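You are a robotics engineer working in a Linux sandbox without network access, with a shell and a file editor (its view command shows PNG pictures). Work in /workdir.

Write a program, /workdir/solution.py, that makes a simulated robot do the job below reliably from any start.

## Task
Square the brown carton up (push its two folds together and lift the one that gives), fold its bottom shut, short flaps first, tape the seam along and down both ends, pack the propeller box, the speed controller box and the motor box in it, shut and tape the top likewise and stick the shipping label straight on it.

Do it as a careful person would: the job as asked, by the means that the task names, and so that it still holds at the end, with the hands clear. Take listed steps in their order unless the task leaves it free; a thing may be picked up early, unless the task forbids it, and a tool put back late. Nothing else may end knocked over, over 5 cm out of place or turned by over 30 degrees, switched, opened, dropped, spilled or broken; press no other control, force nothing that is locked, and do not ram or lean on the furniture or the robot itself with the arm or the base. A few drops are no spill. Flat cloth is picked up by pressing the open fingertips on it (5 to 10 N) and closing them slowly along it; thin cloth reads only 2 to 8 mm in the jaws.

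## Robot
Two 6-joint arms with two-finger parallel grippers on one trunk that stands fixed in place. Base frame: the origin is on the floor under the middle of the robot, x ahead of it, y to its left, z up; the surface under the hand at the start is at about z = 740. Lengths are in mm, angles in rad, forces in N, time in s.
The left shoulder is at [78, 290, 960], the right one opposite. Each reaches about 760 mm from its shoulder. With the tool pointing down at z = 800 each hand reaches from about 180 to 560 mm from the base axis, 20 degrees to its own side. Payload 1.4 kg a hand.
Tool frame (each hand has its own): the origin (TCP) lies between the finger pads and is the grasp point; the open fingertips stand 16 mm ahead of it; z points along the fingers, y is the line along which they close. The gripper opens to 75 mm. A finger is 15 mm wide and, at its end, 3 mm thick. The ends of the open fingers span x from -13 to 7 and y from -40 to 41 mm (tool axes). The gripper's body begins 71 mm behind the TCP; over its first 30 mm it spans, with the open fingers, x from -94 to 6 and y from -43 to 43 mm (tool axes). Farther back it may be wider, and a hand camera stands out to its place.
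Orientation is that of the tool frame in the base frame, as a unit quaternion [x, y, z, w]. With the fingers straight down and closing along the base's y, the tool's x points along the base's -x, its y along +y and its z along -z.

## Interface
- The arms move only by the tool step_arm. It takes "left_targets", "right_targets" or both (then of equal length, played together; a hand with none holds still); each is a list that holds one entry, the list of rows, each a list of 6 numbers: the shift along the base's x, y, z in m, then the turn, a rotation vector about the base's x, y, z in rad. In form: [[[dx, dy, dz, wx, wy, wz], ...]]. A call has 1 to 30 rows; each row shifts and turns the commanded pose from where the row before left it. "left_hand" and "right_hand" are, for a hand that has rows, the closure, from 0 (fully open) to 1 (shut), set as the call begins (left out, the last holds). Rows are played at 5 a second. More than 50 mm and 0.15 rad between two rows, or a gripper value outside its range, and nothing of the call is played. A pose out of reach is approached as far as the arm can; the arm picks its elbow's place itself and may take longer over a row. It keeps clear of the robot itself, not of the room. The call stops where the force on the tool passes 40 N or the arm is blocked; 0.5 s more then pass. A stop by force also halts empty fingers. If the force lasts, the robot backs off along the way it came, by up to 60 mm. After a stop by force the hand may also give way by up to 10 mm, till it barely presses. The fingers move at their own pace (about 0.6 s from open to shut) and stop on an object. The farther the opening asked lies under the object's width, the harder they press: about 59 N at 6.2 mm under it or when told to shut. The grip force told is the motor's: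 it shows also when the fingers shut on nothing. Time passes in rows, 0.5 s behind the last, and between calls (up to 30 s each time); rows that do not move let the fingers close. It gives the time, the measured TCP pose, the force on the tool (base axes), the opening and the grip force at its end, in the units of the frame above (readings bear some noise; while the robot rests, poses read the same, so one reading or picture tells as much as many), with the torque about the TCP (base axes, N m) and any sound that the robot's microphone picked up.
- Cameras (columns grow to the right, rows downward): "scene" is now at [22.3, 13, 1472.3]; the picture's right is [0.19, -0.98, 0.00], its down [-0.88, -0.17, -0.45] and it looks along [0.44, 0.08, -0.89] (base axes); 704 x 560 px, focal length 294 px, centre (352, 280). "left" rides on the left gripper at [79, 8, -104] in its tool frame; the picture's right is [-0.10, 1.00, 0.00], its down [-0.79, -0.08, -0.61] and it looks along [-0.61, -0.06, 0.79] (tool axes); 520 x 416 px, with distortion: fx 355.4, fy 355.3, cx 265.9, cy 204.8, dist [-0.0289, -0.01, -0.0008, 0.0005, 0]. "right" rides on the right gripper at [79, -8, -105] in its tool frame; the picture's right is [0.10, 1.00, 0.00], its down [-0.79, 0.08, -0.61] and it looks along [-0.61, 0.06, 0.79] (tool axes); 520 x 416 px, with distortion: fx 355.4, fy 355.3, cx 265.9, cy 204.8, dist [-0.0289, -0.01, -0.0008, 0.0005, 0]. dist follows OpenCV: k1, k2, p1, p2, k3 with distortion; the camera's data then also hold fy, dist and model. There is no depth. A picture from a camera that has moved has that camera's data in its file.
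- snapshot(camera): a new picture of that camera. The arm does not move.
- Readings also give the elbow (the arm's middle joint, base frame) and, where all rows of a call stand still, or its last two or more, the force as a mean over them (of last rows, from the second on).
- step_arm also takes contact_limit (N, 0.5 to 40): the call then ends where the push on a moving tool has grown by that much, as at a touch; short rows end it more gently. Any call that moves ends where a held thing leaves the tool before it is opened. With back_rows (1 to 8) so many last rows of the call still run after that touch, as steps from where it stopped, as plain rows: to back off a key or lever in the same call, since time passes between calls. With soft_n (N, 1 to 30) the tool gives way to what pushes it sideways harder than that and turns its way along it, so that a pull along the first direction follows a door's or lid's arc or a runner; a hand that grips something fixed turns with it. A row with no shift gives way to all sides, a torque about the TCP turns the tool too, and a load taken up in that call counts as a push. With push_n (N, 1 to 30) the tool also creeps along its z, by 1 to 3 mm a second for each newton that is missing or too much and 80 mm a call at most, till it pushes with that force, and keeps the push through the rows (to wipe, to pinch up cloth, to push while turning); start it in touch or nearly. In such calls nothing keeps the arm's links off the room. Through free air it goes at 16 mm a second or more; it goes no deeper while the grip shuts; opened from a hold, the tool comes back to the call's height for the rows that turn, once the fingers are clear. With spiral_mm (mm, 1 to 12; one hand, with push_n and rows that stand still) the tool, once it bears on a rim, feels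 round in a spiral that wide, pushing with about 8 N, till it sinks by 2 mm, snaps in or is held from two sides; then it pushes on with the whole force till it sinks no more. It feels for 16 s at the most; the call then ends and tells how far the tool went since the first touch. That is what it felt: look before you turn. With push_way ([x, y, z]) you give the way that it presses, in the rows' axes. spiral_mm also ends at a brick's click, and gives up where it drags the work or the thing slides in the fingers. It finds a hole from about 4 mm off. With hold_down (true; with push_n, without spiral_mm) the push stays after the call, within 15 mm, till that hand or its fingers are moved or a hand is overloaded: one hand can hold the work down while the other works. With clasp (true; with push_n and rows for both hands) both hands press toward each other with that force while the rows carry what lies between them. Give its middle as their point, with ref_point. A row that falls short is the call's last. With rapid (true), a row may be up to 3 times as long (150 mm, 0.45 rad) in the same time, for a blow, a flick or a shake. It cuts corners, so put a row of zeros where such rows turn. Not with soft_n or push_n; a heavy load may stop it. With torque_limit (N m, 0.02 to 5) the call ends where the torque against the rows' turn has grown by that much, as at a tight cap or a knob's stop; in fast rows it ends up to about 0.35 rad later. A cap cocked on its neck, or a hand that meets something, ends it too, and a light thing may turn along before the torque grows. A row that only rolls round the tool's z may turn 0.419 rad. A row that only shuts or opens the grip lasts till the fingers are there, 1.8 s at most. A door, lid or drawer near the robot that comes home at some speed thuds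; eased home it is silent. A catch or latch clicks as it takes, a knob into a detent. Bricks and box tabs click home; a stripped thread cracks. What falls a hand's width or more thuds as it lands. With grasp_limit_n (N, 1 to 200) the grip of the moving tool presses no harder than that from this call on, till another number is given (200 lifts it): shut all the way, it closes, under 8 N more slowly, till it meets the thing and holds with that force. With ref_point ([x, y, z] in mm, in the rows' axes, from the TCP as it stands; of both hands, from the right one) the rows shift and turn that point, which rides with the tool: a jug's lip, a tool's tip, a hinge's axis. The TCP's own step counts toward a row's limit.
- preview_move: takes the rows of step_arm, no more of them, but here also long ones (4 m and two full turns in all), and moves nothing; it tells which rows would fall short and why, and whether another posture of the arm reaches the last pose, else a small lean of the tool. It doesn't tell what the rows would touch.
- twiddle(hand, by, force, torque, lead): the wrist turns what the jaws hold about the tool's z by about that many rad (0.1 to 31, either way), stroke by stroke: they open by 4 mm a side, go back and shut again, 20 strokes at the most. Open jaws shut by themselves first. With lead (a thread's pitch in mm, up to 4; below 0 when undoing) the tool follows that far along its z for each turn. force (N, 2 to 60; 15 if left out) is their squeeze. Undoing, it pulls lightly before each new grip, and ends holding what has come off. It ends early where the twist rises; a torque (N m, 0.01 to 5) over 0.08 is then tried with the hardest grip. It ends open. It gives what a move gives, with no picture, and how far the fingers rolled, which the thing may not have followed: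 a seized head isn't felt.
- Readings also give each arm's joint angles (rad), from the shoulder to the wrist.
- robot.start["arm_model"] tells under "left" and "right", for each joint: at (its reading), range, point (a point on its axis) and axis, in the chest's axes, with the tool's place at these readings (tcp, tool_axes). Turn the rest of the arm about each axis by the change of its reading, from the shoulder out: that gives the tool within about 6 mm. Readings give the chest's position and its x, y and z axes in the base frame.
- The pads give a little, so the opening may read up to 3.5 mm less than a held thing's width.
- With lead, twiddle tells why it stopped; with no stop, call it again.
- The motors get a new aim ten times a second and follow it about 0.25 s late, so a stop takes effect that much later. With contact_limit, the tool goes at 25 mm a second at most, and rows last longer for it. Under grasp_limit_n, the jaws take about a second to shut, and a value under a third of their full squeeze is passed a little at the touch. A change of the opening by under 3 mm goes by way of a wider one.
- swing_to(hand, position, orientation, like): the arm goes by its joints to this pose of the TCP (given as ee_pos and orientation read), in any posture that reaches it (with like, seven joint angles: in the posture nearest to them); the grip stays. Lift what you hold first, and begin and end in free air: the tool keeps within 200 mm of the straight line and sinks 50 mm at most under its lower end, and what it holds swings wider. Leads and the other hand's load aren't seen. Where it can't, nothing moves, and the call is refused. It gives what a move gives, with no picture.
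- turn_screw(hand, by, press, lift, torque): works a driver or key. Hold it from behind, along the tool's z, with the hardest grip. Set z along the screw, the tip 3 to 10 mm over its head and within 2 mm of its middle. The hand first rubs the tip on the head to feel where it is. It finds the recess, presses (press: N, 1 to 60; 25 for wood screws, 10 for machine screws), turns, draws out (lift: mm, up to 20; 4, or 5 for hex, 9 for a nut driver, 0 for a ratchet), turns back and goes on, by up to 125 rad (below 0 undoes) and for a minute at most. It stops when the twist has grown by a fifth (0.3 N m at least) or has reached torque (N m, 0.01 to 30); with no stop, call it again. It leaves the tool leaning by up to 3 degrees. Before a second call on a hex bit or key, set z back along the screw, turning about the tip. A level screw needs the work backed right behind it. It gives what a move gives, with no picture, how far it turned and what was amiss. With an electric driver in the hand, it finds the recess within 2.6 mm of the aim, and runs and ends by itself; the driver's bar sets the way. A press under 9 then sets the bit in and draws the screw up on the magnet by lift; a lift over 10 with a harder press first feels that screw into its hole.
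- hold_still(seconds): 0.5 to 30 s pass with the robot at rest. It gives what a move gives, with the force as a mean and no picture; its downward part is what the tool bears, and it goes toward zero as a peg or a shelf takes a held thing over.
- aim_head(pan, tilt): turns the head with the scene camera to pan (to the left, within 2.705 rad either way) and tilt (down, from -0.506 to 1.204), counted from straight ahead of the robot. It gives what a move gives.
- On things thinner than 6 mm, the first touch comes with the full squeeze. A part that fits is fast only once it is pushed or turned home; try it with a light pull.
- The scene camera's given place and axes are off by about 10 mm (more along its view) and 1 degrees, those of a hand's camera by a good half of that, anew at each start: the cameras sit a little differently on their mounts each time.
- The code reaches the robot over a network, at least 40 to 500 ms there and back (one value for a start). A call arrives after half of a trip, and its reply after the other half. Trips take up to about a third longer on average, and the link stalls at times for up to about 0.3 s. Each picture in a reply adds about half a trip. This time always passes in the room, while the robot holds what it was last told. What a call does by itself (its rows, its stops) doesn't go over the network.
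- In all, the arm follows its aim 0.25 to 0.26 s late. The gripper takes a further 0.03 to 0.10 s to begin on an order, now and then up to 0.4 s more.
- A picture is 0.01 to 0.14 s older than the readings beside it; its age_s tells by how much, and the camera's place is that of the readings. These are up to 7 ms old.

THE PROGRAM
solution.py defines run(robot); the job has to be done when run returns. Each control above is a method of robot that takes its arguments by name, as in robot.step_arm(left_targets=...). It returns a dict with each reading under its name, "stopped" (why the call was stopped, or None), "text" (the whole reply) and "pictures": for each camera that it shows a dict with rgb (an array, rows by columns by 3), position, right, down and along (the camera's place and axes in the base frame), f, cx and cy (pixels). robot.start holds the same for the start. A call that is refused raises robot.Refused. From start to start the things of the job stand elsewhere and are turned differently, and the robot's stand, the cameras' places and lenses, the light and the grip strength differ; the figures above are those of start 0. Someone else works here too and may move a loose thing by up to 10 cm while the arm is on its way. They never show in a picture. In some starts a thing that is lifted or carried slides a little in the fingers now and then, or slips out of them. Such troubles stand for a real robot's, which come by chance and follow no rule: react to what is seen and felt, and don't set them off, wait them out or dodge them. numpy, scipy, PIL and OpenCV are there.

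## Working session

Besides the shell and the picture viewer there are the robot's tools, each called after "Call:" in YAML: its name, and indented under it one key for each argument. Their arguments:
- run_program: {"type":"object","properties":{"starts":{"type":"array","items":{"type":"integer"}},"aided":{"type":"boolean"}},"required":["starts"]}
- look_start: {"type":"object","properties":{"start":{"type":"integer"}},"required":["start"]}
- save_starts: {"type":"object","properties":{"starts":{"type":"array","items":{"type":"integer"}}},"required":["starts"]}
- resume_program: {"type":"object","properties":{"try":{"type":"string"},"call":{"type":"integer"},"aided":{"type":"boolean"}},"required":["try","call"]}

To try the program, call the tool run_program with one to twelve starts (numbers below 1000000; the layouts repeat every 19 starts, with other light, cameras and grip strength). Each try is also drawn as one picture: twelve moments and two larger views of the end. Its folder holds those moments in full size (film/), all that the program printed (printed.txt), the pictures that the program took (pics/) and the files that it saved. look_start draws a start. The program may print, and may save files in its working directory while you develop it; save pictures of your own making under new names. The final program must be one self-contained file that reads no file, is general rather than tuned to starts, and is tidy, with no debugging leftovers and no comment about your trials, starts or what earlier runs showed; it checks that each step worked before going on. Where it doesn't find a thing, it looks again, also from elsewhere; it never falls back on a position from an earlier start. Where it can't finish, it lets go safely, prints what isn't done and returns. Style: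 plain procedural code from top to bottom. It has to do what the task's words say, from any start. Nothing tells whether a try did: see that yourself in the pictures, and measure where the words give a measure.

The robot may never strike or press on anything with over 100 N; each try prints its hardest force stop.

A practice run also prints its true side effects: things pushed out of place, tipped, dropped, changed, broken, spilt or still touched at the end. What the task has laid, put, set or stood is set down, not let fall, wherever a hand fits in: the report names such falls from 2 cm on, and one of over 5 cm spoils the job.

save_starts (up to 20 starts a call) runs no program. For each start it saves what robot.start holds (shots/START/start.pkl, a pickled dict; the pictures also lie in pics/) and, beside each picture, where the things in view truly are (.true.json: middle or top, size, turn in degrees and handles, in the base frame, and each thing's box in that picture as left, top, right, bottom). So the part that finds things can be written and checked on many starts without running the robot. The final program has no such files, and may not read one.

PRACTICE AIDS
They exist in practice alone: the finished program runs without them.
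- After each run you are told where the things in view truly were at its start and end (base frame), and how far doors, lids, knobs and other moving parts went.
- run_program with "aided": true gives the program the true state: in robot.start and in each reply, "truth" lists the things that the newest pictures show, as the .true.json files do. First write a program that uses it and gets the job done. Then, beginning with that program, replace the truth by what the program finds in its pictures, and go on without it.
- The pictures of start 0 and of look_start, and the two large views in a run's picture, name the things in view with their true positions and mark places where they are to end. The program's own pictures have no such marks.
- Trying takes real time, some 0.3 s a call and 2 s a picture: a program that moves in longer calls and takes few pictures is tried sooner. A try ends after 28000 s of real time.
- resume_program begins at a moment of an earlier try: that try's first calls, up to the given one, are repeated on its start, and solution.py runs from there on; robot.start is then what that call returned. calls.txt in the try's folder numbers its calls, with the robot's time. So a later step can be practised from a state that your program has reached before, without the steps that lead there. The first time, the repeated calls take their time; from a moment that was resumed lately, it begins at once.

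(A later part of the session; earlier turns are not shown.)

```bash
cd /workdir && cat src/a_geometry.py src/b_things.py src/c_arms.py
```

```text
"""Sets up, packs, tapes and labels the brown carton with two arms.

The carton is squared lying on its side, stood on its head to have its bottom shut and taped,
turned upright, packed, shut, taped and labelled. Lengths are in mm, forces in N, joint angles
in rad and all other angles in degrees.
"""
from collections import namedtuple
from types import SimpleNamespace

import cv2
import numpy as np
from numpy.linalg import norm
from scipy.optimize import least_squares
from scipy.spatial.transform import Rotation

DEG = np.pi / 180
ZERO = np.zeros(3)
AHEAD, LEFT, UP = np.eye(3)
TABLE = 740.0

# What is known as the job goes on: the robot, its last readings, and where the things are.
world = SimpleNamespace()


class Trouble(Exception):
    """A step did not go as it should."""


# ------------------------------------------------------------------ geometry

def spin(axis, angle):
    """Rotation matrices about a base axis, for angles in rad of any shape."""
    i, j = (axis + 1) % 3, (axis + 2) % 3
    R = np.zeros(np.shape(angle) + (3, 3))
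    R[..., axis, axis] = 1
    R[..., i, i] = R[..., j, j] = np.cos(angle)
    R[..., j, i] = np.sin(angle)
    R[..., i, j] = -R[..., j, i]
    return R


def Rx(angle):
    return spin(0, angle * DEG)


def Ry(angle):
    return spin(1, angle * DEG)


def Rz(angle):
    return spin(2, angle * DEG)


def sin(angle):
    return np.sin(angle * DEG)


def cos(angle):
    return np.cos(angle * DEG)


def wrap(angle, period=360):
    return (angle + period / 2) % period - period / 2


def rotvec(R):
    return Rotation.from_matrix(R).as_rotvec()


def rotmat(w):
    return Rotation.from_rotvec(w).as_matrix()


def apply(R, v):
    return (R @ np.asarray(v, float)[..., None])[..., 0]


def inverse(R):
    return np.swapaxes(R, -1, -2)


def unit(v):
    return v / norm(v, axis=-1, keepdims=True)


def grid(*axes):
    return np.stack(np.meshgrid(*axes, indexing='ij'), -1).reshape(-1, len(axes)).astype(float)


CUBE = grid((0, 1), (0, 1), (0, 1))


def slab(corner, a, b, c):
    """The eight corners of a box, from one corner and its three edges."""
    return np.asarray(corner, float) + CUBE @ np.array([a, b, c], float)


def block(xs, ys, zs):
    return grid(xs, ys, zs)


def disc(centre, radius, zs):
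    angles = np.arange(0, 360, 15)
    return np.array([(centre[0] + radius * cos(a), centre[1] + radius * sin(a), z)
                     for z in zs for a in angles])


def at_place(points, place):
    """Points moved from a thing's own frame to its place (x, y, yaw) on the table."""
    place = np.asarray(place, float)
    return apply(Rz(place[..., 2]), points) + place * [1, 1, 0]


def from_place(points, place):
    """Points on the table, in the own frame of a thing at a place."""
    return apply(Rz(-place[..., 2]), points - place * [1, 1, 0])


def gaps(spheres, solids):
    """The least distance of each sphere (..., 4) from the boxes (n, 8, 3)."""
    edges = solids[:, [4, 2, 1]] - solids[:, :1]
    axes = unit(edges)
    local = (spheres[..., :3] @ axes.reshape(-1, 3).T).reshape(spheres.shape[:-1] + (-1, 3))
    d = np.abs(local - apply(axes, solids.mean(1))) - norm(edges, axis=2) / 2
    return (norm(np.maximum(d, 0), axis=-1) + np.minimum(d.max(-1), 0)).min(-1) - spheres[..., 3]


def sphere_gap(a, b):
    """The least distance between two sets of spheres."""
    d = norm(a[..., :, None, :3] - b[..., None, :, :3], axis=-1)
    return (d - a[..., :, None, 3] - b[..., None, :, 3]).min((-1, -2))


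# ------------------------------------------------------------------ the things

LENGTH, WIDTH, CARD, FLAP = 210.0, 140.0, 3.6, 70.7
HINGE = (48.0, 44.0, 48.0, 44.0)   # half the height of the front, right, back and left wall
FLAT, INVERTED, LYING, UPRIGHT = range(4)   # quarter turns away from the robot

# wall: the angle between a long and a short wall. flaps: bottom four, then top four; 90 is shut.
Carton = namedtuple('Carton', 'place turns wall flaps')

BOXES = {'propeller box': (140.0, 44.0, 28.0),
         'speed controller box': (78.0, 50.0, 26.0),
         'motor box': (56.0, 56.0, 42.0)}
BOX_COLOURS = dict(zip(BOXES, ('orange', 'green', 'blue')))
BOX_MASS, BOX_SQUEEZE = 0.08, 20

# The tape gun in its own frame, as it lies on its side with the handle behind.
GUN_HEIGHT = TABLE + 29
GUN_ROLLER = np.array([143.0, -50.0, 0.0])
GUN_HANDLE, GUN_MASS, GUN_MIDDLE = 23.0, 0.45, np.array([20.0, 0.0, 0.0])
GUN_SOLIDS = np.array([block((-152, -16), (-28, -5), (-29, 16)),
                       block((-16, 94), (-46, 64), (-29, 25)),
                       block((94, 155), (-62, -10), (-29, 25))])
GUN_SPHERES = np.array([(39 + 30 * cos(a), 9 + 30 * sin(a), 0, 30) for a in range(0, 360, 60)]
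                       + [(143, -50, z, 14) for z in (-14, 14)]
                       + [(110, -30, z, 18) for z in (-10, 10)]
                       + [(x, -16.5, 0, 17) for x in range(-140, -20, 25)], float)

# The feeder in its own frame, with the label standing out toward the robot.
FEEDER = block((-53, 57), (-59, 59), (TABLE, TABLE + 75))
LABEL_END = np.array([-83.0, 0.0, TABLE + 75])
LABEL = block((-83, 17), (-30, 30), (TABLE + 75, TABLE + 75.2))

# The leaflet leans back from the middle of its lower edge.
LEAFLET_SLOPE = np.array([0.589, 0.0, 0.808])
LEAFLET = slab((0, -210, TABLE), 328 * LEAFLET_SLOPE, 420 * LEFT, (8.1, 0, -5.9))
DRAWINGS = [slab(TABLE * UP + (up - 27) * LEAFLET_SLOPE + (left - width / 2) * LEFT,
                 54 * LEAFLET_SLOPE, width * LEFT, ZERO)
            for left, up, width in ((-102, 44, 100), (100, 47, 80), (150, 133, 62), (49, 135, 78),
                                    (-53, 127, 64), (150, 215, 54), (47, 222, 54), (-55, 226, 48),
                                    (-157, 227, 60))]

# The robot's own base plate, body and camera post, and the side wall of the room.
FIXTURES = np.array([block((-70, 156), (-403, 403), (875, 893)),
                     block((-70, 150), (-450, 450), (TABLE, 840)),
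                     block((-60, 20), (-40, 40), (890, 1500)),
                     block((-300, 900), (520, 540), (0, 1600))])
GUARDED = block((-70, 161), (-460, 460), (TABLE, 852))[None]   # the robot takes no aim in here
TABLE_TOP = block((150, 1000), (-950, 550), (TABLE - 40, TABLE))[None]


def carton_slabs(carton):
    """The carton's four walls and eight flaps as it rests on the table."""
    side = WIDTH * np.array([0, -cos(carton.wall), sin(carton.wall)])
    corners = np.cumsum([LENGTH / 2 * LEFT - side / 2, -LENGTH * LEFT, side, LENGTH * LEFT, -side], 0)
    slabs = np.zeros((12, 8, 3))
    for k in range(4):
        start, run = corners[k], corners[k + 1] - corners[k]
        along = unit(run)
        out = np.array([0, -along[2], along[1]])
        slabs[k] = slab(start - HINGE[k] * AHEAD, run, 2 * HINGE[k] * AHEAD, CARD * out)
        for index, end in ((k, -AHEAD), (k + 4, AHEAD)):
            angle = carton.flaps[index]
            face = out * cos(angle) + end * sin(angle)
            slabs[4 + index] = slab(start + CARD * along + HINGE[k] * end + CARD / 2 * (out - face),
                                    run - 2 * CARD * along, FLAP * (end * cos(angle) - out * sin(angle)),
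                                    CARD * face)
    slabs = slabs @ Ry(90 * carton.turns).T
    slabs[..., 2] += TABLE - slabs[..., 2].min()
    return at_place(slabs, carton.place)


def with_flaps(carton, indices, angle):
    flaps = np.array(carton.flaps, float)
    flaps[list(indices)] = angle
    return carton._replace(flaps=flaps)


def box_solid(name, place):
    length, width, height = BOXES[name]
    return at_place(block((-length / 2, length / 2), (-width / 2, width / 2),
                          (TABLE, TABLE + height)), place)


def solids_of(name, place):
    if name in BOXES:
        return box_solid(name, place)[None]
    if name == 'tape gun':
        return at_place(GUN_SOLIDS + GUN_HEIGHT * UP, place)
    if name == 'label feeder':
        return at_place(np.array([FEEDER, LABEL]), place)
    return at_place(LEAFLET[None], place)


def obstacles(*without):
    """Everything that stands on the table, and the fixtures, as boxes."""
    solids = [FIXTURES] + [solids_of(name, place) for name, place in world.places.items()
                           if name not in without]
    if world.carton and 'carton' not in without:
        solids += [carton_slabs(carton) for carton in [world.carton] + world.maybe]
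    return np.concatenate(solids)


def loose_things():
    """The things on the table that may be put aside."""
    return [name for name in (*BOXES, 'tape gun') if name in world.places]


# ------------------------------------------------------------------ the arms

HANDS = ('left', 'right')
OTHER = {'left': 'right', 'right': 'left'}
SIDE = {'left': -1, 'right': 1}
SHOULDER = {hand: np.array([60.0, -300.0 * SIDE[hand], 960.0]) for hand in HANDS}
UPPER_ARM, FOREARM, ELBOW_BEND, WRIST = 264.0, 252.2, 0.2402, 74.0
TOOL = np.array([44.0, 0.0, 166.3])
LOWEST = np.array([-2.583, -1.535, 0.035, -1.535, 0.035, -2.059])
HIGHEST = np.array([3.019, 2.059, 3.054, 1.535, 3.106, 2.059])
STIFFNESS = np.array([80.0, 80.0, 80.0, 10.0, 10.0, 10.0])   # N m per rad
BACKLASH = np.array([.12, .05, .03, .04, .05, .04]) * DEG
FRICTION = np.array([.28, .2, .35, .66, .73, .56]) * DEG + BACKLASH   # the lag that it causes
LOAD_FRICTION = np.array([0, .12, .09, 0, 0, 0]) * DEG   # more of that lag for each N m
MOST_TRIM = np.array([1, 1.5, 1.5, 3, 3, 3]) * DEG
DOWN = np.diag([-1.0, 1.0, -1.0])
TIP = np.array([-0.5, 0.0, 16.0])
HEEL = np.array([-8.0, 0.0, 16.0])   # the corner of the fingertips that does not slip

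# The spread of each arm's errors: joint zeros, give under load, camera mount, shoulder mount.
ARM_ERRORS = np.r_[np.array([1, 1, 1, 2, 1.5, 2]) * DEG, 0, .002, .002, .012, .02, 0,
                   5, 4, 7, [.5 * DEG] * 3, [4] * 3, [DEG] * 3]

# What a hand holds, in the tool's frame.
Cargo = namedtuple('Cargo', 'name width mass middle spheres')
NOTHING = Cargo(None, 0.0, 0.0, ZERO, np.zeros((0, 4)))

# A point of the tool is to be at p with the tool turned to R, pushing with force.
Goal = namedtuple('Goal', 'p R point jaws force cargo squeeze', defaults=(ZERO, 0.0, ZERO, NOTHING, 200))


def tool(yaw, pitch=0, lean=0, roll=0):
    """Fingers down, then pitched to point toward yaw and leant to point to the left of it."""
    return Rz(yaw) @ Ry(-pitch) @ Rx(lean) @ Rz(roll) @ DOWN


def shifted(goal, by=ZERO, **changes):
    return goal._replace(p=goal.p + by, **changes)


def backed(goal, distance, up=0, **changes):
    return shifted(goal, up * UP - distance * goal.R[:, 2], force=ZERO, **changes)


def placed(goal, place):
    """A goal moved from a thing's own frame to its place, or to many places."""
    R = Rz(place[..., 2])
    return goal._replace(p=at_place(goal.p, place), R=R @ goal.R, force=apply(R, goal.force))


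def tip_depth(R, direction):
    """How far the corners of the shut fingertips stand out from their middle in a direction."""
    return np.abs(direction @ R) @ [7.5, 3, 0]


def chain(hand, q):
    """The tool's pose, and a point on each joint's axis with that axis, for joints (..., 6)."""
    s = SIDE[hand]
    base = spin(2, s * q[..., 0])
    link = [(base @ spin(1, a))[..., 2] for a in (q[..., 1], q[..., 1] + q[..., 2] - ELBOW_BEND)]
    wrist = base @ spin(1, q[..., 1:4].sum(-1))
    R = wrist @ spin(0, s * (q[..., 4] - np.pi / 2)) @ spin(2, s * q[..., 5])
    none = 0 * link[0]
    points = np.cumsum(np.stack([none + SHOULDER[hand], 20 * base[..., 0], UPPER_ARM * link[0],
                                 FOREARM * link[1], WRIST * wrist[..., 2], none], -2), -2)
    axes = np.stack([none + s * UP] + [base[..., 1]] * 3 + [s * wrist[..., 0], s * R[..., 2]], -2)
    return points[..., 5, :] + R @ TOOL, R, points, axes


def joint_margin(q):
    return np.minimum(q - LOWEST, HIGHEST - q).min(-1)


def inverse_chain(hand, p, R):
    """The joints for a pose of the tool, and how far they are from their limits."""
    s = SIDE[hand]
    w = p - R @ TOOL - SHOULDER[hand]
    azimuth = np.arctan2(w[..., 1], w[..., 0])
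    M = spin(2, -azimuth) @ R
    pitch = (np.arctan2(M[..., 0, 2], M[..., 2, 2]) + 0.6) % (2 * np.pi) - 0.6
    out = np.hypot(w[..., 0], w[..., 1]) - 20 - WRIST * np.sin(pitch)
    up = w[..., 2] - WRIST * np.cos(pitch)
    span = np.hypot(out, up)
    elbow = np.arccos(np.clip((span ** 2 - UPPER_ARM ** 2 - FOREARM ** 2)
                              / (2 * UPPER_ARM * FOREARM), -1, 1))
    lift = np.arctan2(out, up) - np.arctan2(FOREARM * np.sin(elbow),
                                            UPPER_ARM + FOREARM * np.cos(elbow))
    q = np.stack([s * azimuth, lift, elbow + ELBOW_BEND, pitch - lift - elbow - ELBOW_BEND,
                  np.pi / 2 - s * np.arcsin(np.clip(M[..., 1, 2], -1, 1)),
                  s * np.arctan2(M[..., 1, 0], M[..., 1, 1])], -1)
    return q, np.minimum(joint_margin(q), (UPPER_ARM + FOREARM - span) / 150)


def torques(links, where, force):
    """The joint torques (N m) of a force that acts at a place."""
    points, axes = links[2:]
    moments = np.cross(where[..., None, :] - points, np.asarray(force)[..., None, :])
    return (moments * axes).sum(-1) / 1000


def outer_torques(links, goal):
    """The joint torques that carry a goal's cargo and push with its force."""
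    p, R = links[:2]
    return (torques(links, p + R @ goal.cargo.middle, 9.81 * goal.cargo.mass * UP)
            + torques(links, p + R @ goal.point, goal.force))


def weight_torques(links):
    """The joint torques that carry the arm itself."""
    p, R, points, axes = links
    middles = [points[..., i:i + 2, :].mean(-2) for i in (1, 2, 3, 4)]
    middles.append(points[..., 5, :] + 70 * R[..., 2])
    return sum(torques(links, middle, 9.81 * mass * UP) * (np.arange(6) < i + 2)
               for i, (middle, mass) in enumerate(zip(middles, (1.24, .85, .46, .35, .75))))


def true_pose(hand, q, load, errors):
    """Where the tool truly is when the joints read q and bear the torques load."""
    p, R = chain(hand, q + errors[:6] - errors[6:12] * load)[:2]
    tilt = rotmat(errors[21:24])
    return apply(tilt, p - SHOULDER[hand]) + SHOULDER[hand] + errors[18:21], tilt @ R


def joint_load(hand, q, goal):
    links = chain(hand, q)
    return weight_torques(links) + outer_torques(links, goal)


def tool_pose(hand, q, goal):
    return true_pose(hand, q, joint_load(hand, q, goal), world.arms[hand].errors)


def solve(hand, goal):
    """The joint readings at which the tool truly meets a goal, and their margin."""
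    p = aim_p = goal.p - apply(goal.R, goal.point)
    aim_R = goal.R
    for _ in range(2):
        q = inverse_chain(hand, aim_p, aim_R)[0]
        got_p, got_R = tool_pose(hand, q, goal)
        aim_p, aim_R = aim_p + p - got_p, goal.R @ inverse(got_R) @ aim_R
    return inverse_chain(hand, aim_p, aim_R)


def hand_spheres(hand, jaws):
    """The gripper with its camera as spheres in the tool's frame, the fingertips first."""
    finger = [(-.5, 2, 10, 7), (-5, 4, -8, 11), (-10, 7, -28, 17), (-18, 12, -50, 22),
              (-65, 12, -64, 20)]
    camera = -8 * SIDE[hand]
    return np.array([(x, s * (y + jaws / 2), z, r) for x, y, z, r in finger for s in (1, -1)]
                    + [(x, y, -82, 26) for x in (-18, -70) for y in (-21, 21)]
                    + [(-44, 0, z, 32) for z in (-110, -140, -170)]
                    + [(x, camera, -126, 8) for x in (0, 20, 40, 60)] + [(86, camera, -113, 19)])


def arm_spheres(hand, q, jaws, cargo=NOTHING):
    """The whole arm as spheres (..., n, 4): gripper, cargo, wrist, forearm and upper arm."""
    p, R, points, axes = chain(hand, q + world.arms[hand].errors[:6])
    points, axes = np.moveaxis(points, -2, 0), np.moveaxis(axes, -2, 0)
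    carried = np.vstack([hand_spheres(hand, jaws), cargo.spheres])
    along = (points[3] - points[2]) / FOREARM
    knee = points[2] + 60 * (along * np.sin(ELBOW_BEND) + np.cross(along, axes[2]) * np.cos(ELBOW_BEND))
    rods = [(points[4], points[4] - 65 * SIDE[hand] * axes[4], 3, 36),
            (points[3] - 15 * axes[3], points[3] + 15 * axes[3], 2, 38), (points[3], knee, 7, 40),
            (points[2] - 25 * axes[2], points[2] + 25 * axes[2], 2, 42), (points[2], points[1], 6, 42)]
    centres = np.concatenate([p[..., None, :] + carried[:, :3] @ inverse(R)]
                             + [np.linspace(a, b, n, axis=-2) for a, b, n, r in rods], -2)
    radii = np.concatenate([carried[:, 3]] + [[r] * n for a, b, n, r in rods])
    return np.concatenate([centres, np.broadcast_to(radii[:, None], centres.shape[:-1] + (1,))], -1)


def clearance(spheres, solids):
    """How far an arm is from the boxes and from its own upper arm."""
    return np.minimum(gaps(spheres[..., :-3, :], solids).min(-1),
                      sphere_gap(spheres[..., :-20, :], spheres[..., -6:, :]) - 10)
```

```bash
cd /workdir && cat src/d_motion.py src/h_planning.py src/g_looking.py
```

```text
# ------------------------------------------------------------------ moving

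def readings(hand):
    angles = np.array(world.reply[hand + '_joint angles'], float)[[0, 1, 3, 4, 5, 6]]
    return angles - BACKLASH * world.arms[hand].drift


def opening(hand):
    return world.reply[hand + '_width']


def measured(hand):
    """The hand's last goal, moved to where the hand has really got to."""
    goal = world.arms[hand].goal
    p, R = tool_pose(hand, readings(hand), goal)
    return goal._replace(p=p + R @ goal.point, R=R)


def adopt(hand):
    """Take where the hand is as its goal, with no push."""
    arm = world.arms[hand]
    arm.trim, arm.wanted = np.zeros(6), readings(hand)
    arm.goal = arm.goal._replace(force=ZERO)
    arm.goal = measured(hand)


def spheres_now(hand):
    return arm_spheres(hand, readings(hand), opening(hand), world.arms[hand].goal.cargo)


def motor_aims(hand, path, goal):
    """Aims for the soft joints that make up for their friction, the cargo and the wanted push."""
    arm = world.arms[hand]
    aims = path + arm.trim + outer_torques(chain(hand, path), goal) / STIFFNESS
    for aim, q, load in zip(aims, path, joint_load(hand, path, goal)):
        arm.drift = np.clip(arm.drift + (q - arm.wanted) / (0.25 * DEG), -1, 1)
        arm.wanted = q
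        aim += (FRICTION + LOAD_FRICTION * np.abs(load)) * arm.drift
    return np.clip(aims, LOWEST + 0.01, HIGHEST - 0.01)


def resample(path, counts):
    """Divide each step of a path into so many parts."""
    return np.vstack([path[:1]] + [np.linspace(a, b, n + 1)[1:]
                                   for a, b, n in zip(path, path[1:], counts)])


def rows_of(hand, path):
    p, R = chain(hand, path)[:2]
    return np.c_[np.diff(p, axis=0) / 1000, rotvec(R[1:] @ inverse(R[:-1]))]


def rows_needed(hand, path, step, turn):
    rows = rows_of(hand, path)
    return np.maximum(norm(rows[:, :3], axis=1) * 1000 / step, norm(rows[:, 3:], axis=1) / turn)


def play(paths, goals, rest):
    """Run the arms together through joints and forces (n, 9), to end at their goals."""
    count = max(len(path) for path in paths.values()) + rest
    aims, grips = {}, {}
    for hand, path in paths.items():
        arm = world.arms[hand]
        path = path[np.minimum(np.arange(count), len(path) - 1)]
        pushing = goals[hand]._replace(force=path[:, 6:])
        aims[hand] = np.vstack([arm.sent, motor_aims(hand, path[:, :6], pushing)])
        if goals[hand].jaws != arm.goal.jaws:
            grips[hand + '_hand'] = float(np.clip(1 - goals[hand].jaws / 75, 0, 1))
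            grips['grasp_limit_n'] = min(goals[hand].squeeze for hand in paths)
        arm.goal = goals[hand]
    parts = np.max([rows_needed(hand, aims[hand], 45, 0.135) for hand in aims], 0).astype(int) + 1
    aims = {hand: resample(aims[hand], parts) for hand in aims}
    for first in range(0, parts.sum(), 30):
        targets = {}
        for hand, path in aims.items():
            targets[hand + '_targets'] = [rows_of(hand, path[first:first + 31]).tolist()]
            world.arms[hand].sent = path[first:first + 31][-1]
        world.reply = world.robot.step_arm(**targets, **grips)
        world.heard += (world.reply.get('heard') or '').split(', ')
        grips = {}
        if world.reply['stopped']:
            for hand in HANDS:
                adopt(hand)
                world.arms[hand].sent = readings(hand)
            raise Trouble(world.reply['stopped'])
        for hand in aims:
            if any(key.startswith(hand + ' hand out of reach') for key in world.reply):
                adopt(hand)
                raise Trouble('the %s hand could not follow its way' % hand)


def move(step=10, turn=6, rest=1, **ways):
    """Move the hands in straight lines, side by side, through a goal or a list of goals each."""
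    ways = {hand: way if isinstance(way, list) else [way] for hand, way in ways.items()}
    last = {hand: world.arms[hand].goal for hand in ways}
    paths = {hand: [np.r_[world.arms[hand].wanted, last[hand].force]] for hand in ways}
    for k in range(max(len(way) for way in ways.values())):
        legs, count = {}, 1
        for hand, way in ways.items():
            a, b = last[hand], way[min(k, len(way) - 1)]
            a, w = shifted(a, a.R @ (b.point - a.point)), rotvec(b.R @ a.R.T)
            count = max(count, norm(b.p - a.p) / step, norm(w) / (turn * DEG), norm(b.force - a.force) / 2)
            legs[hand], last[hand] = (a, b, w), b
        t = np.linspace(0, 1, int(np.ceil(count)) + 1)[1:, None]
        for hand, (a, b, w) in legs.items():
            line = b._replace(p=a.p + t * (b.p - a.p), R=rotmat(t * w) @ a.R,
                              force=a.force + t * (b.force - a.force))
            q, margin = solve(hand, line)
            if margin.min() < -0.04:
                raise Trouble('the %s hand cannot reach there' % hand)
            paths[hand] += list(np.c_[q, line.force])
    paths = {hand: np.array(path) for hand, path in paths.items()}
    swing = np.max([np.abs(np.diff(path[:, :6], axis=0)).max(1) for path in paths.values()], 0)
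    parts = (swing / (1.3 * turn * DEG)).astype(int) + 1
    play({hand: resample(path, parts)[1:] for hand, path in paths.items()}, last, rest)


def settle(*hands, within=2.0):
    """Trim the aims of hands that are free until they are truly at their goals."""
    for _ in range(4):
        off = [hand for hand in hands if norm(measured(hand).p - world.arms[hand].goal.p) > within]
        if not off:
            return
        for hand in off:
            arm = world.arms[hand]
            error = arm.wanted - readings(hand)
            error *= np.abs(error) > np.array([.08, .08, .08, .15, .15, .3]) * DEG
            onward = error * arm.drift >= 0.75 * np.abs(error)
            arm.trim = np.clip(arm.trim + np.where(onward, 1, 0.7) * error, -MOST_TRIM, MOST_TRIM)
            arm.drift = np.where(onward, arm.drift, 0.8 * np.sign(error))
        move(rest=2, **{hand: world.arms[hand].goal for hand in off})


def wait(seconds):
    world.reply = world.robot.hold_still(seconds=seconds)


def grip(hand, jaws, squeeze=200):
    goal = world.arms[hand].goal._replace(jaws=jaws, squeeze=squeeze)
    move(rest=4 if squeeze == 200 else 7, **{hand: goal})


def free_way(hand, start, end, jaws, other, solids):
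    """Joints from start to end that keep clear of the boxes and of the other arm's spheres."""
    def room(q):
        spheres = arm_spheres(hand, q, jaws, world.arms[hand].goal.cargo)
        return np.minimum(clearance(spheres, solids), sphere_gap(spheres, other) - 20)

    def line(*stops):
        stops = np.array(stops)
        return resample(stops, (np.abs(np.diff(stops, axis=0)).max(1) / 0.06).astype(int) + 1)

    def is_free(path):
        need = 30
        for q, there in ((start, room_at_ends[0]), (end, room_at_ends[1])):
            need = np.minimum(need, there - 3 + 25 * np.abs(path - q).max(1))
        return (room(path) >= need).all()

    room_at_ends = room(np.array([start, end]))
    if is_free(line(start, end)):
        return line(start, end)
    random = np.random.default_rng(0)
    raised = np.array([0, -0.15, -0.15, 0.15, 0, 0])
    for spread in (0.5, 1, 1.5, 2, 3, 4):
        vias = np.array([start, end]) + spread * (raised + random.normal(0, 0.15, (120, 2, 6)))
        vias += random.uniform(0, 0.5, (120, 2, 1)) * np.array([end - start, start - end])
        vias = np.clip(vias, LOWEST + 0.1, HIGHEST - 0.1)
        paths = [line(start, *via, end) for via in vias[room(vias).min(1) > 25]]
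        for path in sorted(paths, key=len)[:40]:
            if is_free(path):
                return path
    raise Trouble('the %s arm has no free way' % hand)


def travel(rest=2, **goals):
    """Bring the hands through free air to their goals, together where that is safe."""
    solids = np.concatenate([obstacles(), TABLE_TOP])
    ends, jaws, paths = {}, {}, {}
    for hand, goal in goals.items():
        ends[hand], margin = solve(hand, goal)
        if margin < 0:
            raise Trouble('the %s hand cannot reach there' % hand)
        jaws[hand] = max(goal.jaws, opening(hand))

    def spheres(hand, q):
        return arm_spheres(hand, q, jaws[hand], goals[hand].cargo)

    def follow(paths):
        for hand, path in paths.items():
            arm = world.arms[hand]
            arm.trim = np.zeros(6)
            pace = 0.7 if arm.goal.cargo.name else 1.0
            rows = np.r_[0, np.cumsum(rows_needed(hand, path, 42 * pace, 0.125 * pace) + 1e-6)]
            t = np.linspace(0, 1, int(rows[-1]) + 3)[1:]
            eased = rows[-1] * np.interp(t, [0, t[0], 1 - t[0], 1], [0, t[0] / 2, 1 - t[0] / 2, 1])
            paths[hand] = np.array([np.interp(eased, rows, joint) for joint in path.T]).T
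        count = max(len(path) for path in paths.values())
        return {hand: path[np.minimum(np.arange(count), len(path) - 1)] for hand, path in paths.items()}

    def run(paths):
        play({hand: np.c_[path, np.zeros((len(path), 3))] for hand, path in paths.items()}, goals, rest)

    order = sorted(goals, key=lambda hand: -sphere_gap(spheres(hand, ends[hand]), spheres_now(OTHER[hand])))
    other = spheres_now(OTHER[order[0]])
    for hand in order:
        paths[hand] = free_way(hand, world.arms[hand].wanted, ends[hand], jaws[hand], other, solids)
        other = spheres(hand, ends[hand])
    paths = follow(paths)
    if len(paths) == 2:
        apart = sphere_gap(*[spheres(hand, path) for hand, path in paths.items()])
        if apart.min() < min(50, apart[0] - 3, apart[-1] - 3):
            for hand in order:
                run({hand: paths[hand]})
            return
    run(paths)


def park(**azimuths):
    """Draw the hands in to their own shoulders, turned outward, for the head to see the table."""
    goals = {}
    for hand, azimuth in (azimuths or {'left': 5, 'right': 30}).items():
        yaw, goal = -SIDE[hand] * azimuth, world.arms[hand].goal
        p = SHOULDER[hand] + Rz(yaw) @ [270, 0, 40]
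        if norm(p - goal.p) > 1:
            goals[hand] = goal._replace(p=p, R=tool(yaw, 15), point=ZERO, force=ZERO)
    if goals:
        travel(**goals)


def renew_aim(hand):
    """Tell the robot the hand's aim outright, as steps add up wrongly after a stop."""
    p, R = chain(hand, world.arms[hand].sent)[:2]
    world.reply = world.robot.swing_to(hand=hand, position=p.tolist(),
                                       orientation=Rotation.from_matrix(R).as_quat().tolist(),
                                       like=world.reply[hand + '_joint angles'])


def start_arms(robot):
    world.robot, world.reply, world.heard, world.arms = robot, robot.start, [], {}
    for hand in HANDS:
        arm = world.arms[hand] = SimpleNamespace(errors=np.zeros(24), drift=np.zeros(6))
        p, R = chain(hand, readings(hand))[:2]
        camera = robot.start['pictures'][hand]
        axes = np.array([camera[key] for key in ('right', 'down', 'along')], float).T
        arm.goal, arm.mount = Goal(p, R, jaws=75.0), (R.T @ (camera['position'] - p), R.T @ axes)
        arm.sent = readings(hand)
        adopt(hand)


# ------------------------------------------------------------------ planning
#
# A pose is a dict with a goal for one hand or both, given about a thing's place. It may also hold
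# the 'body' that the hands move, its 'walls' that have to stay clear of the wrist or 'clear of' some
# room, the 'share' of the way to that place at which it is taken, and an 'offset' from that place.
# A job is a list of parts; each part is a dict of the styles it can be done in, with their poses.
# Ease is 1 where there is fair room for the joints and round the arms, and 0 where there is none.

# The places of the carton at which the arms may be able to do each of its jobs.
SQUARING_PLACES = grid(range(335, 471, 15), range(-335, -154, 20), range(-20, 5, 6))
TURNING_PLACES = grid(range(375, 481, 15), range(-255, -79, 25), range(-26, -1, 6))
FOLDING_PLACES = grid(range(335, 426, 15), range(-250, -89, 20), range(-10, 7, 4))
BENDING_PLACES = grid(range(335, 426, 15), range(-310, -89, 20), range(-10, 15, 4))
PACKING_PLACES = grid(range(350, 411, 15), range(-250, -169, 20), range(-10, 7, 4))
TAPING_PLACES = grid(range(395, 471, 15), range(-250, -89, 20), range(32, 53, 4))
LABELLING_PLACES = grid(range(370, 471, 20), range(-290, -89, 25), range(4, 53, 8))


def body_of(solids):
    """Boxes as a cloud of small spheres."""
    edges = solids[:, [4, 2, 1]] - solids[:, :1]
    points = (solids[:, :1] + grid(np.linspace(0, 1, 5), (0, 1), (0, 1)) @ edges).reshape(-1, 3)
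    return np.c_[points, np.zeros(len(points))]


def carton_body(carton, shift=ZERO):
    return body_of(carton_slabs(carton._replace(place=ZERO)) + shift)[::2]


def stance(pose, places):
    """For each place, the ease of a pose for the arms alone, and all that it fills as spheres."""
    easy, arms, aimed = np.full(len(places), 2.0), [], []
    for hand in HANDS:
        if hand in pose:
            goal = placed(pose[hand], places)
            q, margin = solve(hand, goal)
            aims = q + outer_torques(chain(hand, q), goal) / STIFFNESS
            arms.append(arm_spheres(hand, q, goal.jaws, goal.cargo))
            aimed.append(arm_spheres(hand, aims - world.arms[hand].errors[:6], goal.jaws))
            easy = np.min([easy, margin / 0.12, (joint_margin(aims) + 0.04) / 0.12,
                           clearance(aimed[-1], GUARDED) / 14], 0)
    if 'walls' in pose:
        outside = arms[0][:, -20:] if arms else pose['clear of'] + np.zeros((len(places), 1, 4))
        outside = np.dstack([from_place(outside[..., :3], places[:, None]), outside[..., 3]])
        easy = np.minimum(easy, gaps(outside, pose['walls']).min(-1) / 10 + 0.2)
    if len(arms) == 2:
        easy = np.minimum(easy, np.minimum(sphere_gap(*arms), sphere_gap(*aimed)) / 20)
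    if 'body' in pose:
        arms.append(np.insert(at_place(pose['body'][:, :3], places[:, None]), 3, 0, axis=-1))
    return easy, np.concatenate(arms, -2)


def on_the_way(pose, places, start):
    places = places if start is None else start + pose.get('share', 1) * (places - start)
    return places + apply(Rz(places[:, 2]), pose.get('offset', ZERO))


def ease(poses, places, solids, movable=(), start=None, slack=0):
    """The ease of going through some poses, for each place. Movable things only lessen it."""
    easy = np.full(len(places), 2.0)
    for pose in poses:
        live = np.flatnonzero(easy > 0)
        if len(live):
            own, spheres = stance(pose, on_the_way(pose, places[live], start))
            easy[live] = np.minimum(easy[live], own)
            live, spheres = live[own > 0], spheres[own > 0]
        if len(live):
            easy[live] = np.minimum(easy[live], (gaps(spheres, solids).min(-1) + slack) / 20)
            if len(movable):
                easy[live] = np.minimum(easy[live], np.maximum(gaps(spheres, movable).min(-1) / 15, 0.9))
    return easy


def rate(job, places, start=None):
    """The ease of each part of a job on the carton, by style and place."""
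    solids = obstacles('carton', *loose_things())
    movable = np.array([solid for name in loose_things() for solid in solids_of(name, world.places[name])])
    return [np.array([ease(poses, places, solids, movable, start) for poses in part.values()])
            for part in job]


def job_ease(job, places, start=None):
    return np.min([ratings.max(0) for ratings in rate(job, places, start)], 0)


def choose(places, easy):
    """The place that is easiest along with those round it, as the carton may land off; and its ease."""
    nearness = np.exp(-(((places[:, None] - places) / [22, 28, 7]) ** 2).sum(-1))
    easy = np.clip(easy, 0, 1)
    best = (easy + 2 * nearness @ easy / nearness.sum(1).max()).argmax()
    return places[best], easy[best]


def room_of(poses, place, start=None):
    return np.vstack([stance(pose, on_the_way(pose, place[None], start))[1][0] for pose in poses])


def best_styles(job, place, start=None):
    """The style in which each part of a job is best done at a place, and the room that it takes."""
    styles = [list(part)[np.minimum(ratings, 1.05).argmax()]
              for part, ratings in zip(job, rate(job, place[None], start))]
    return styles, np.vstack([room_of(part[style], place, start) for part, style in zip(job, styles)])


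# ------------------------------------------------------------------ looking

def lookouts(target):
    """Views of the table from the head, with the arms drawn aside, and then from the hands."""
    for left, right in ((5, 30), (12, 80), (-8, 10), (35, 55)):
        park(left=left, right=right)
        yield take('scene')
    for hand in HANDS:
        if not world.arms[hand].goal.cargo.name:
            for goal in spread_views(hand, target, 3):
                travel(rest=4, **{hand: goal})
                yield take(hand)
            park()


def seek(name):
    """Look for a thing until it is found."""
    near = world.places.get(name)
    for view in lookouts(np.r_[(400, -100) if near is None else near[:2], TABLE]):
        place = find(view, name, near)
        if place is not None:
            world.places[name] = place
            return
    raise Trouble('the %s is not to be seen' % name)


def has_moved(place, before, period=360):
    return norm(place[:2] - before[:2]) > 12 or abs(wrap(place[2] - before[2], period)) > 8


def survey():
    """Find the carton afresh, and with it the other things that are in view; gives that view."""
    for view in lookouts(np.r_[world.carton.place[:2], TABLE + 60]):
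        carton = find_carton(view, [world.carton] + world.maybe)
        if carton:
            break
    else:
        raise Trouble('the carton is not to be seen')
    world.carton, world.maybe = carton, []
    for name in loose_things() + ['label feeder']:
        place = find(view, name, world.places[name])
        if place is not None and has_moved(place, world.places[name], 90):
            world.places[name] = place
    return view


def make_sure_of_carton():
    """Check, with the hands close by, that the carton is still where it was seen."""
    view = take('scene')
    carton = shift_carton(view, evidence(view, 'card', brown_things('carton')), world.carton)[0]
    if has_moved(carton.place, world.carton.place):
        world.carton = carton
        raise Trouble('the carton has moved')


def take_stock():
    """Find all the things, and learn from the flat carton how the arms and cameras are off."""
    world.reply = world.robot.aim_head(pan=-0.3, tilt=1.08)
    world.carton = None
    seek('tape gun')
    world.carton = Carton(np.array([400.0, -200.0, 0.0]), FLAT, 2.0, np.zeros(8))
    for view in lookouts(np.r_[world.carton.place[:2], TABLE]):
        carton = find_carton(view, [world.carton])
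        if carton and view.camera == 'scene':
            world.carton = world.carton._replace(place=carton.place)
            break
    else:
        raise Trouble('the carton is not to be seen')
    for name in ('leaflet', 'label feeder', *BOXES):
        seek(name)

    views = [view]
    for hand in HANDS:
        for goal in spread_views(hand, np.r_[world.carton.place[:2], TABLE], 12):
            travel(rest=4, **{hand: goal})
            views.append(take(hand))
        park()
    make_sure_of_carton()
    errors, misses = fit_errors(views)
    if np.median(np.concatenate(misses)) > 0.8:
        raise Trouble('the views of the carton do not agree')
    world.head_errors = errors['scene']
    for hand in HANDS:
        world.arms[hand].errors = errors[hand]
        adopt(hand)

    world.carton = world.carton._replace(place=world.carton.place + errors['carton'])
    for name in list(world.places):
        seek(name)

    # The table is trusted to reach as far to the front as the things do, and well past the gun.
    corners = obstacles('leaflet')[len(FIXTURES):].reshape(-1, 3)
    world.front, world.right = max(corners[:, 0].min(), 190), min(world.places['tape gun'][1] - 290, -750)
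```

```bash
cd /workdir && cat src/f_finding.py; cat dev/at.py; cat dev/dall.sh; cat dev/build.sh; cat dev/b.sh
```

```text
# ------------------------------------------------------------------ finding the things

def looks_of(name):
    """A thing's colour, its parts of that colour, its white parts, and how it may be turned."""
    if name in BOXES:
        length, width, height = BOXES[name]
        xs, ys, top = (-length / 2, length / 2), (-width / 2, width / 2), TABLE + height
        parts = [block(xs, (-0.1 * width, ys[1]), [top]), block(xs, ys, (top - height / 4, top))]
        parts += [block([x], ys, (TABLE, top)) for x in xs]
        stripe = block(xs, (-0.43 * width, -0.1 * width), [top])
        return BOX_COLOURS[name], parts, [stripe], range(-180, 180, 15)
    if name == 'tape gun':
        hub = disc((39, 9), 36, [GUN_HEIGHT + 24])
        handle = block((-152, -22), (-26.5, -6.5), (GUN_HEIGHT - 14, GUN_HEIGHT + 15))
        return 'red', [hub, handle], [], range(-180, 180, 12)
    if name == 'label feeder':
        return 'slate', [FEEDER], [LABEL], range(-75, 76, 15)
    return 'drawn', DRAWINGS, [], range(-40, 41, 8)


def brown_things(without):
    """The things of the carton's colour, as boxes."""
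    solids = list(carton_slabs(world.carton)) if world.carton and without != 'carton' else []
    for name, parts in (('tape gun', GUN_SOLIDS[1:] + GUN_HEIGHT * UP), ('leaflet', np.array(DRAWINGS))):
        if name in world.places and name != without:
            solids += list(at_place(parts, world.places[name]))
    return solids


def without_print(view, layer):
    size = 5 if view.camera == 'scene' else 9
    return cv2.morphologyEx(layer, cv2.MORPH_CLOSE, np.ones((size, size)))


def whiteness(view):
    """Evidence for white paper, which is brighter than the table around it."""
    level = (np.clip(view.image.max(2), 0, 2) * 127).astype(np.uint8)
    around = cv2.medianBlur(level, 61 if view.camera == 'scene' else 181) / 127
    white = without_print(view, view.image.min(2)) > 1.08 * around
    return np.where(view.hidden | view.glare, 0, np.where(white, 1, -1)).astype(np.float32)


def find(view, name, near=None, least=0.35):
    """Where a thing is in a view, or None if it is not seen well enough; in doubt it has stayed near."""
    colour, parts, whites, yaws = looks_of(name)
    distance = np.inf if near is None or view.camera == 'scene' else norm(np.r_[near[:2], TABLE] - view.p)
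    covers = [slab for slab in (carton_slabs(world.carton) if world.carton else ())
              if norm(slab.mean(0) - view.p) < distance - 30]
    marks = evidence(view, colour, brown_things(name) if colour == 'drawn' else (), covers)
    white = whiteness(view) if whites else 0 * marks
    if name in BOXES:
        marks, white = without_print(view, marks), np.maximum(white, -0.3)

    def laid(place):
        return [at_place(part, place) for part in parts], [at_place(part, place) for part in whites]

    def area(place):
        solids, holes = laid(place)
        size = scorer(view, np.ones_like(marks), np.vstack(solids), 12)
        return size(solids, holes) + 0.25 * size(holes)

    def doubt(place):
        return pull and pull * min(norm(place[:2] - near[:2]) / 25, 1)

    def fit(starts, reach, steps):
        around = np.vstack([at_place(np.vstack(parts), place) for place in starts])
        coloured, blank = scorer(view, marks, around, reach), scorer(view, white, around, reach)

        def score(place):
            solids, holes = laid(place)
            return coloured(solids, holes) + (0.5 * blank(holes) if whites else 0) - doubt(place)
        return [climb(score, start, steps, 4) for start in sorted(starts, key=score)[-4:]]

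    anchors = [part.mean(0) for part in parts]
    pull = 0.18 * area(near) if distance < np.inf else 0
    fits = [] if near is None else fit([near], 60, (12, 12, 6))
    for patches in zip(*[blobs(view, marks, anchor[2], 4 if name == 'leaflet' else 2) for anchor in anchors]):
        fits += fit([np.r_[middle - (Rz(yaw) @ anchor)[:2], yaw]
                     for middle, anchor in zip(patches, anchors) for yaw in yaws], 30, (6, 6, 6))
    if not fits:
        return None
    place, score = fit([max(fits, key=lambda found: found[1])[0]], 12, (2, 2, 1))[0]
    score += doubt(place)
    world.quality = score / max(area(place), 1)
    return np.r_[place[:2], wrap(place[2])] if score > max(least * area(place), 30) else None


def shift_carton(view, marks, belief):
    """The carton moved, with its shape as believed, to where it best fits a view; and its score."""
    shape = carton_slabs(belief._replace(place=ZERO))
    starts = [belief.place]
    for middle in blobs(view, marks, shape[..., 2].mean(), 1):
        starts += [np.r_[middle, belief.place[2] + turn] for turn in range(-45, 46, 15)]
    patch = scorer(view, marks, np.vstack([at_place(shape, start) for start in starts]), 60, 300)

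    def score(place):
        return patch(at_place(shape, place)) - 0.1 * norm(place - belief.place)
    fits = [climb(score, start, (12, 12, 6), 4) for start in (belief.place, max(starts, key=score))]
    place, best = max(fits, key=lambda found: found[1])
    return belief._replace(place=place), best


def find_carton(view, beliefs):
    """The carton's place and shape in a view, from the shapes that it may have; or None."""
    marks = evidence(view, 'card', brown_things('carton'))
    belief = max((shift_carton(view, marks, belief) for belief in beliefs), key=lambda found: found[1])[0]
    half_open = np.abs(belief.flaps - 45) < 38
    spread = np.r_[30, 30, 15, 10 if belief.wall > 4 else 0.3, np.where(half_open, 10, 2)]
    patch = scorer(view, marks, carton_slabs(belief), 40)

    def shaped(x):
        x = x * spread
        return Carton(belief.place + x[:3], belief.turns, belief.wall + x[3], belief.flaps + x[4:])

    x, score = climb(lambda x: patch(carton_slabs(shaped(x))) - 4 * x @ x, np.zeros(12),
                     [0.15] * 3 + [1] * 9, 3)
    for reach in (4, 2):
        edges = card_edges(view, carton_slabs(shaped(x)), reach)
        x = least_squares(lambda x: np.r_[x, 0.7 * softened(edge_misses(edges, carton_slabs(shaped(x))))],
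                          x, max_nfev=8).x
    area = silhouette(view, carton_slabs(shaped(x))).sum()
    world.quality = score / max(area, 1), len(edges.uv), edges.sought
    return shaped(x) if score > 0.4 * area and len(edges.uv) > 15 else None
"""state at a call of a run: world from the last view before it, joints from the log"""
exec(open('/workdir/dev/off.py').read()); exec(open('/workdir/dev/emap.py').read()); exec(open('/workdir/dev/ck.py').read())
_logs={}
def at(run,n):
    L=_logs.setdefault(run,None) or {e[0]:e for e in pickle.load(open('/workdir/runs/%s/log.pkl'%run,'rb'))}; _logs[run]=L
    p=[p for p in views(run) if int(os.path.basename(p)[:4])<=n][-1]; d=pickle.load(open(p,'rb')); vars(world).update(vars(unplain(d['world']))); world.reply=L[n][3]; return L[n]
def near(run,n,h,k=4,carton=None,cargo=NOTHING):
    e=at(run,n); q=readings(h); S=arm_spheres(h,q,opening(h),cargo); o=[]
    so=[(nm,solids_of(nm,p)) for nm,p in world.places.items()]+[('fix%d'%i,f[None]) for i,f in enumerate(FIXTURES)]+[('table',TABLE_TOP)]+[('slab%d'%i,s[None]) for i,s in enumerate(carton_slabs(carton or world.carton))]
    for nm,s in so:
        g=gaps(S[4:-3],s); o.append((round(g.min()),nm,int(g.argmin())+4))
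    print(run,n,h,'q',q.round(2).tolist(),'margin %.2f'%joint_margin(q),sorted(o)[:k+3],'self %.0f'%sphere_gap(S[:-20],S[-6:]))
#!/bin/bash
# dall.sh seed layouts...
export OMP_NUM_THREADS=1 OPENBLAS_NUM_THREADS=1; seed=$1; shift; printf '%s\n' "$@" | xargs -P2 -I{} python3 /workdir/dev/dry3.py {} $seed 2>&1 | cut -c1-230
#!/bin/bash
# build.sh            -> final solution.py ;  build.sh x.py -> dev solution with overlay and x.py
cd /workdir; if [ -z "$1" ]; then cat src/*.py | grep -v "world.quality" > solution.py; else cat src/*.py dev/overlay.py "$@" > solution.py; fi; python3 -m py_compile solution.py; date
#!/bin/bash
# b.sh STOP [extra.py] : dev build that stops before step STOP
echo "STOP = ${1:-99}" > /tmp/stop.py; /workdir/dev/build.sh /tmp/stop.py dev/x2.py $2
```

```bash
cd /workdir && ls runs | tail -16; cat runs/060_start108/printed.txt; tail -n 42 runs/060_start108/calls.txt | cut -c1-260
```

```text
059_start73
060_start100
060_start101
060_start102
060_start103
060_start104
060_start105
060_start106
060_start107
060_start108
060_start109
060_start110
060_start111
061_start101
061_start108
061_start109
pack the boxes: the right hand could not follow its way
pack the boxes: the right hand could not follow its way
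pack the boxes: the right hand could not follow its way
pack the boxes: the right arm has no free way
pack the boxes: the right arm has no free way
pack the boxes: the right arm has no free way
pack the boxes: the right arm has no free way
pack the boxes: the right arm has no free way
Not done: pack the boxes, fold the short top flaps, fold the long top flaps, tape the top, take the label, lay the label on the top, press the label down, put the tape gun back
The hands are not drawn back: the right arm has no free way
353 951.1 s step_arm
354 952.2 s swing_to
355 953.3 s swing_to
356 953.6 s snapshot
357 957.2 s snapshot
358 958.4 s snapshot
359 966.5 s step_arm
360 967.9 s step_arm
361 968.1 s snapshot
362 971.4 s step_arm
363 973.1 s step_arm
364 974.5 s step_arm
365 975.9 s step_arm
366 979.8 s step_arm
367 982.4 s step_arm
368 988.1 s step_arm
369 990.5 s step_arm
370 992.1 s step_arm
371 997.2 s step_arm
372 998.4 s step_arm
373 999.6 s step_arm
374 1004.6 s step_arm
375 1005.8 s step_arm
376 1007.0 s step_arm
377 1015.0 s step_arm
378 1019.0 s step_arm
379 1025.8 s step_arm
380 1029.7 s step_arm
381 1030.8 s swing_to
382 1031.7 s swing_to
383 1036.9 s step_arm
384 1039.4 s step_arm
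385 1041.8 s step_arm
386 1043.9 s step_arm
387 1044.9 s swing_to
388 1046.0 s swing_to
389 1051.2 s step_arm
390 1053.7 s step_arm
391 1056.1 s step_arm
392 1058.3 s step_arm
393 1059.3 s swing_to
394 1060.3 s swing_to
```

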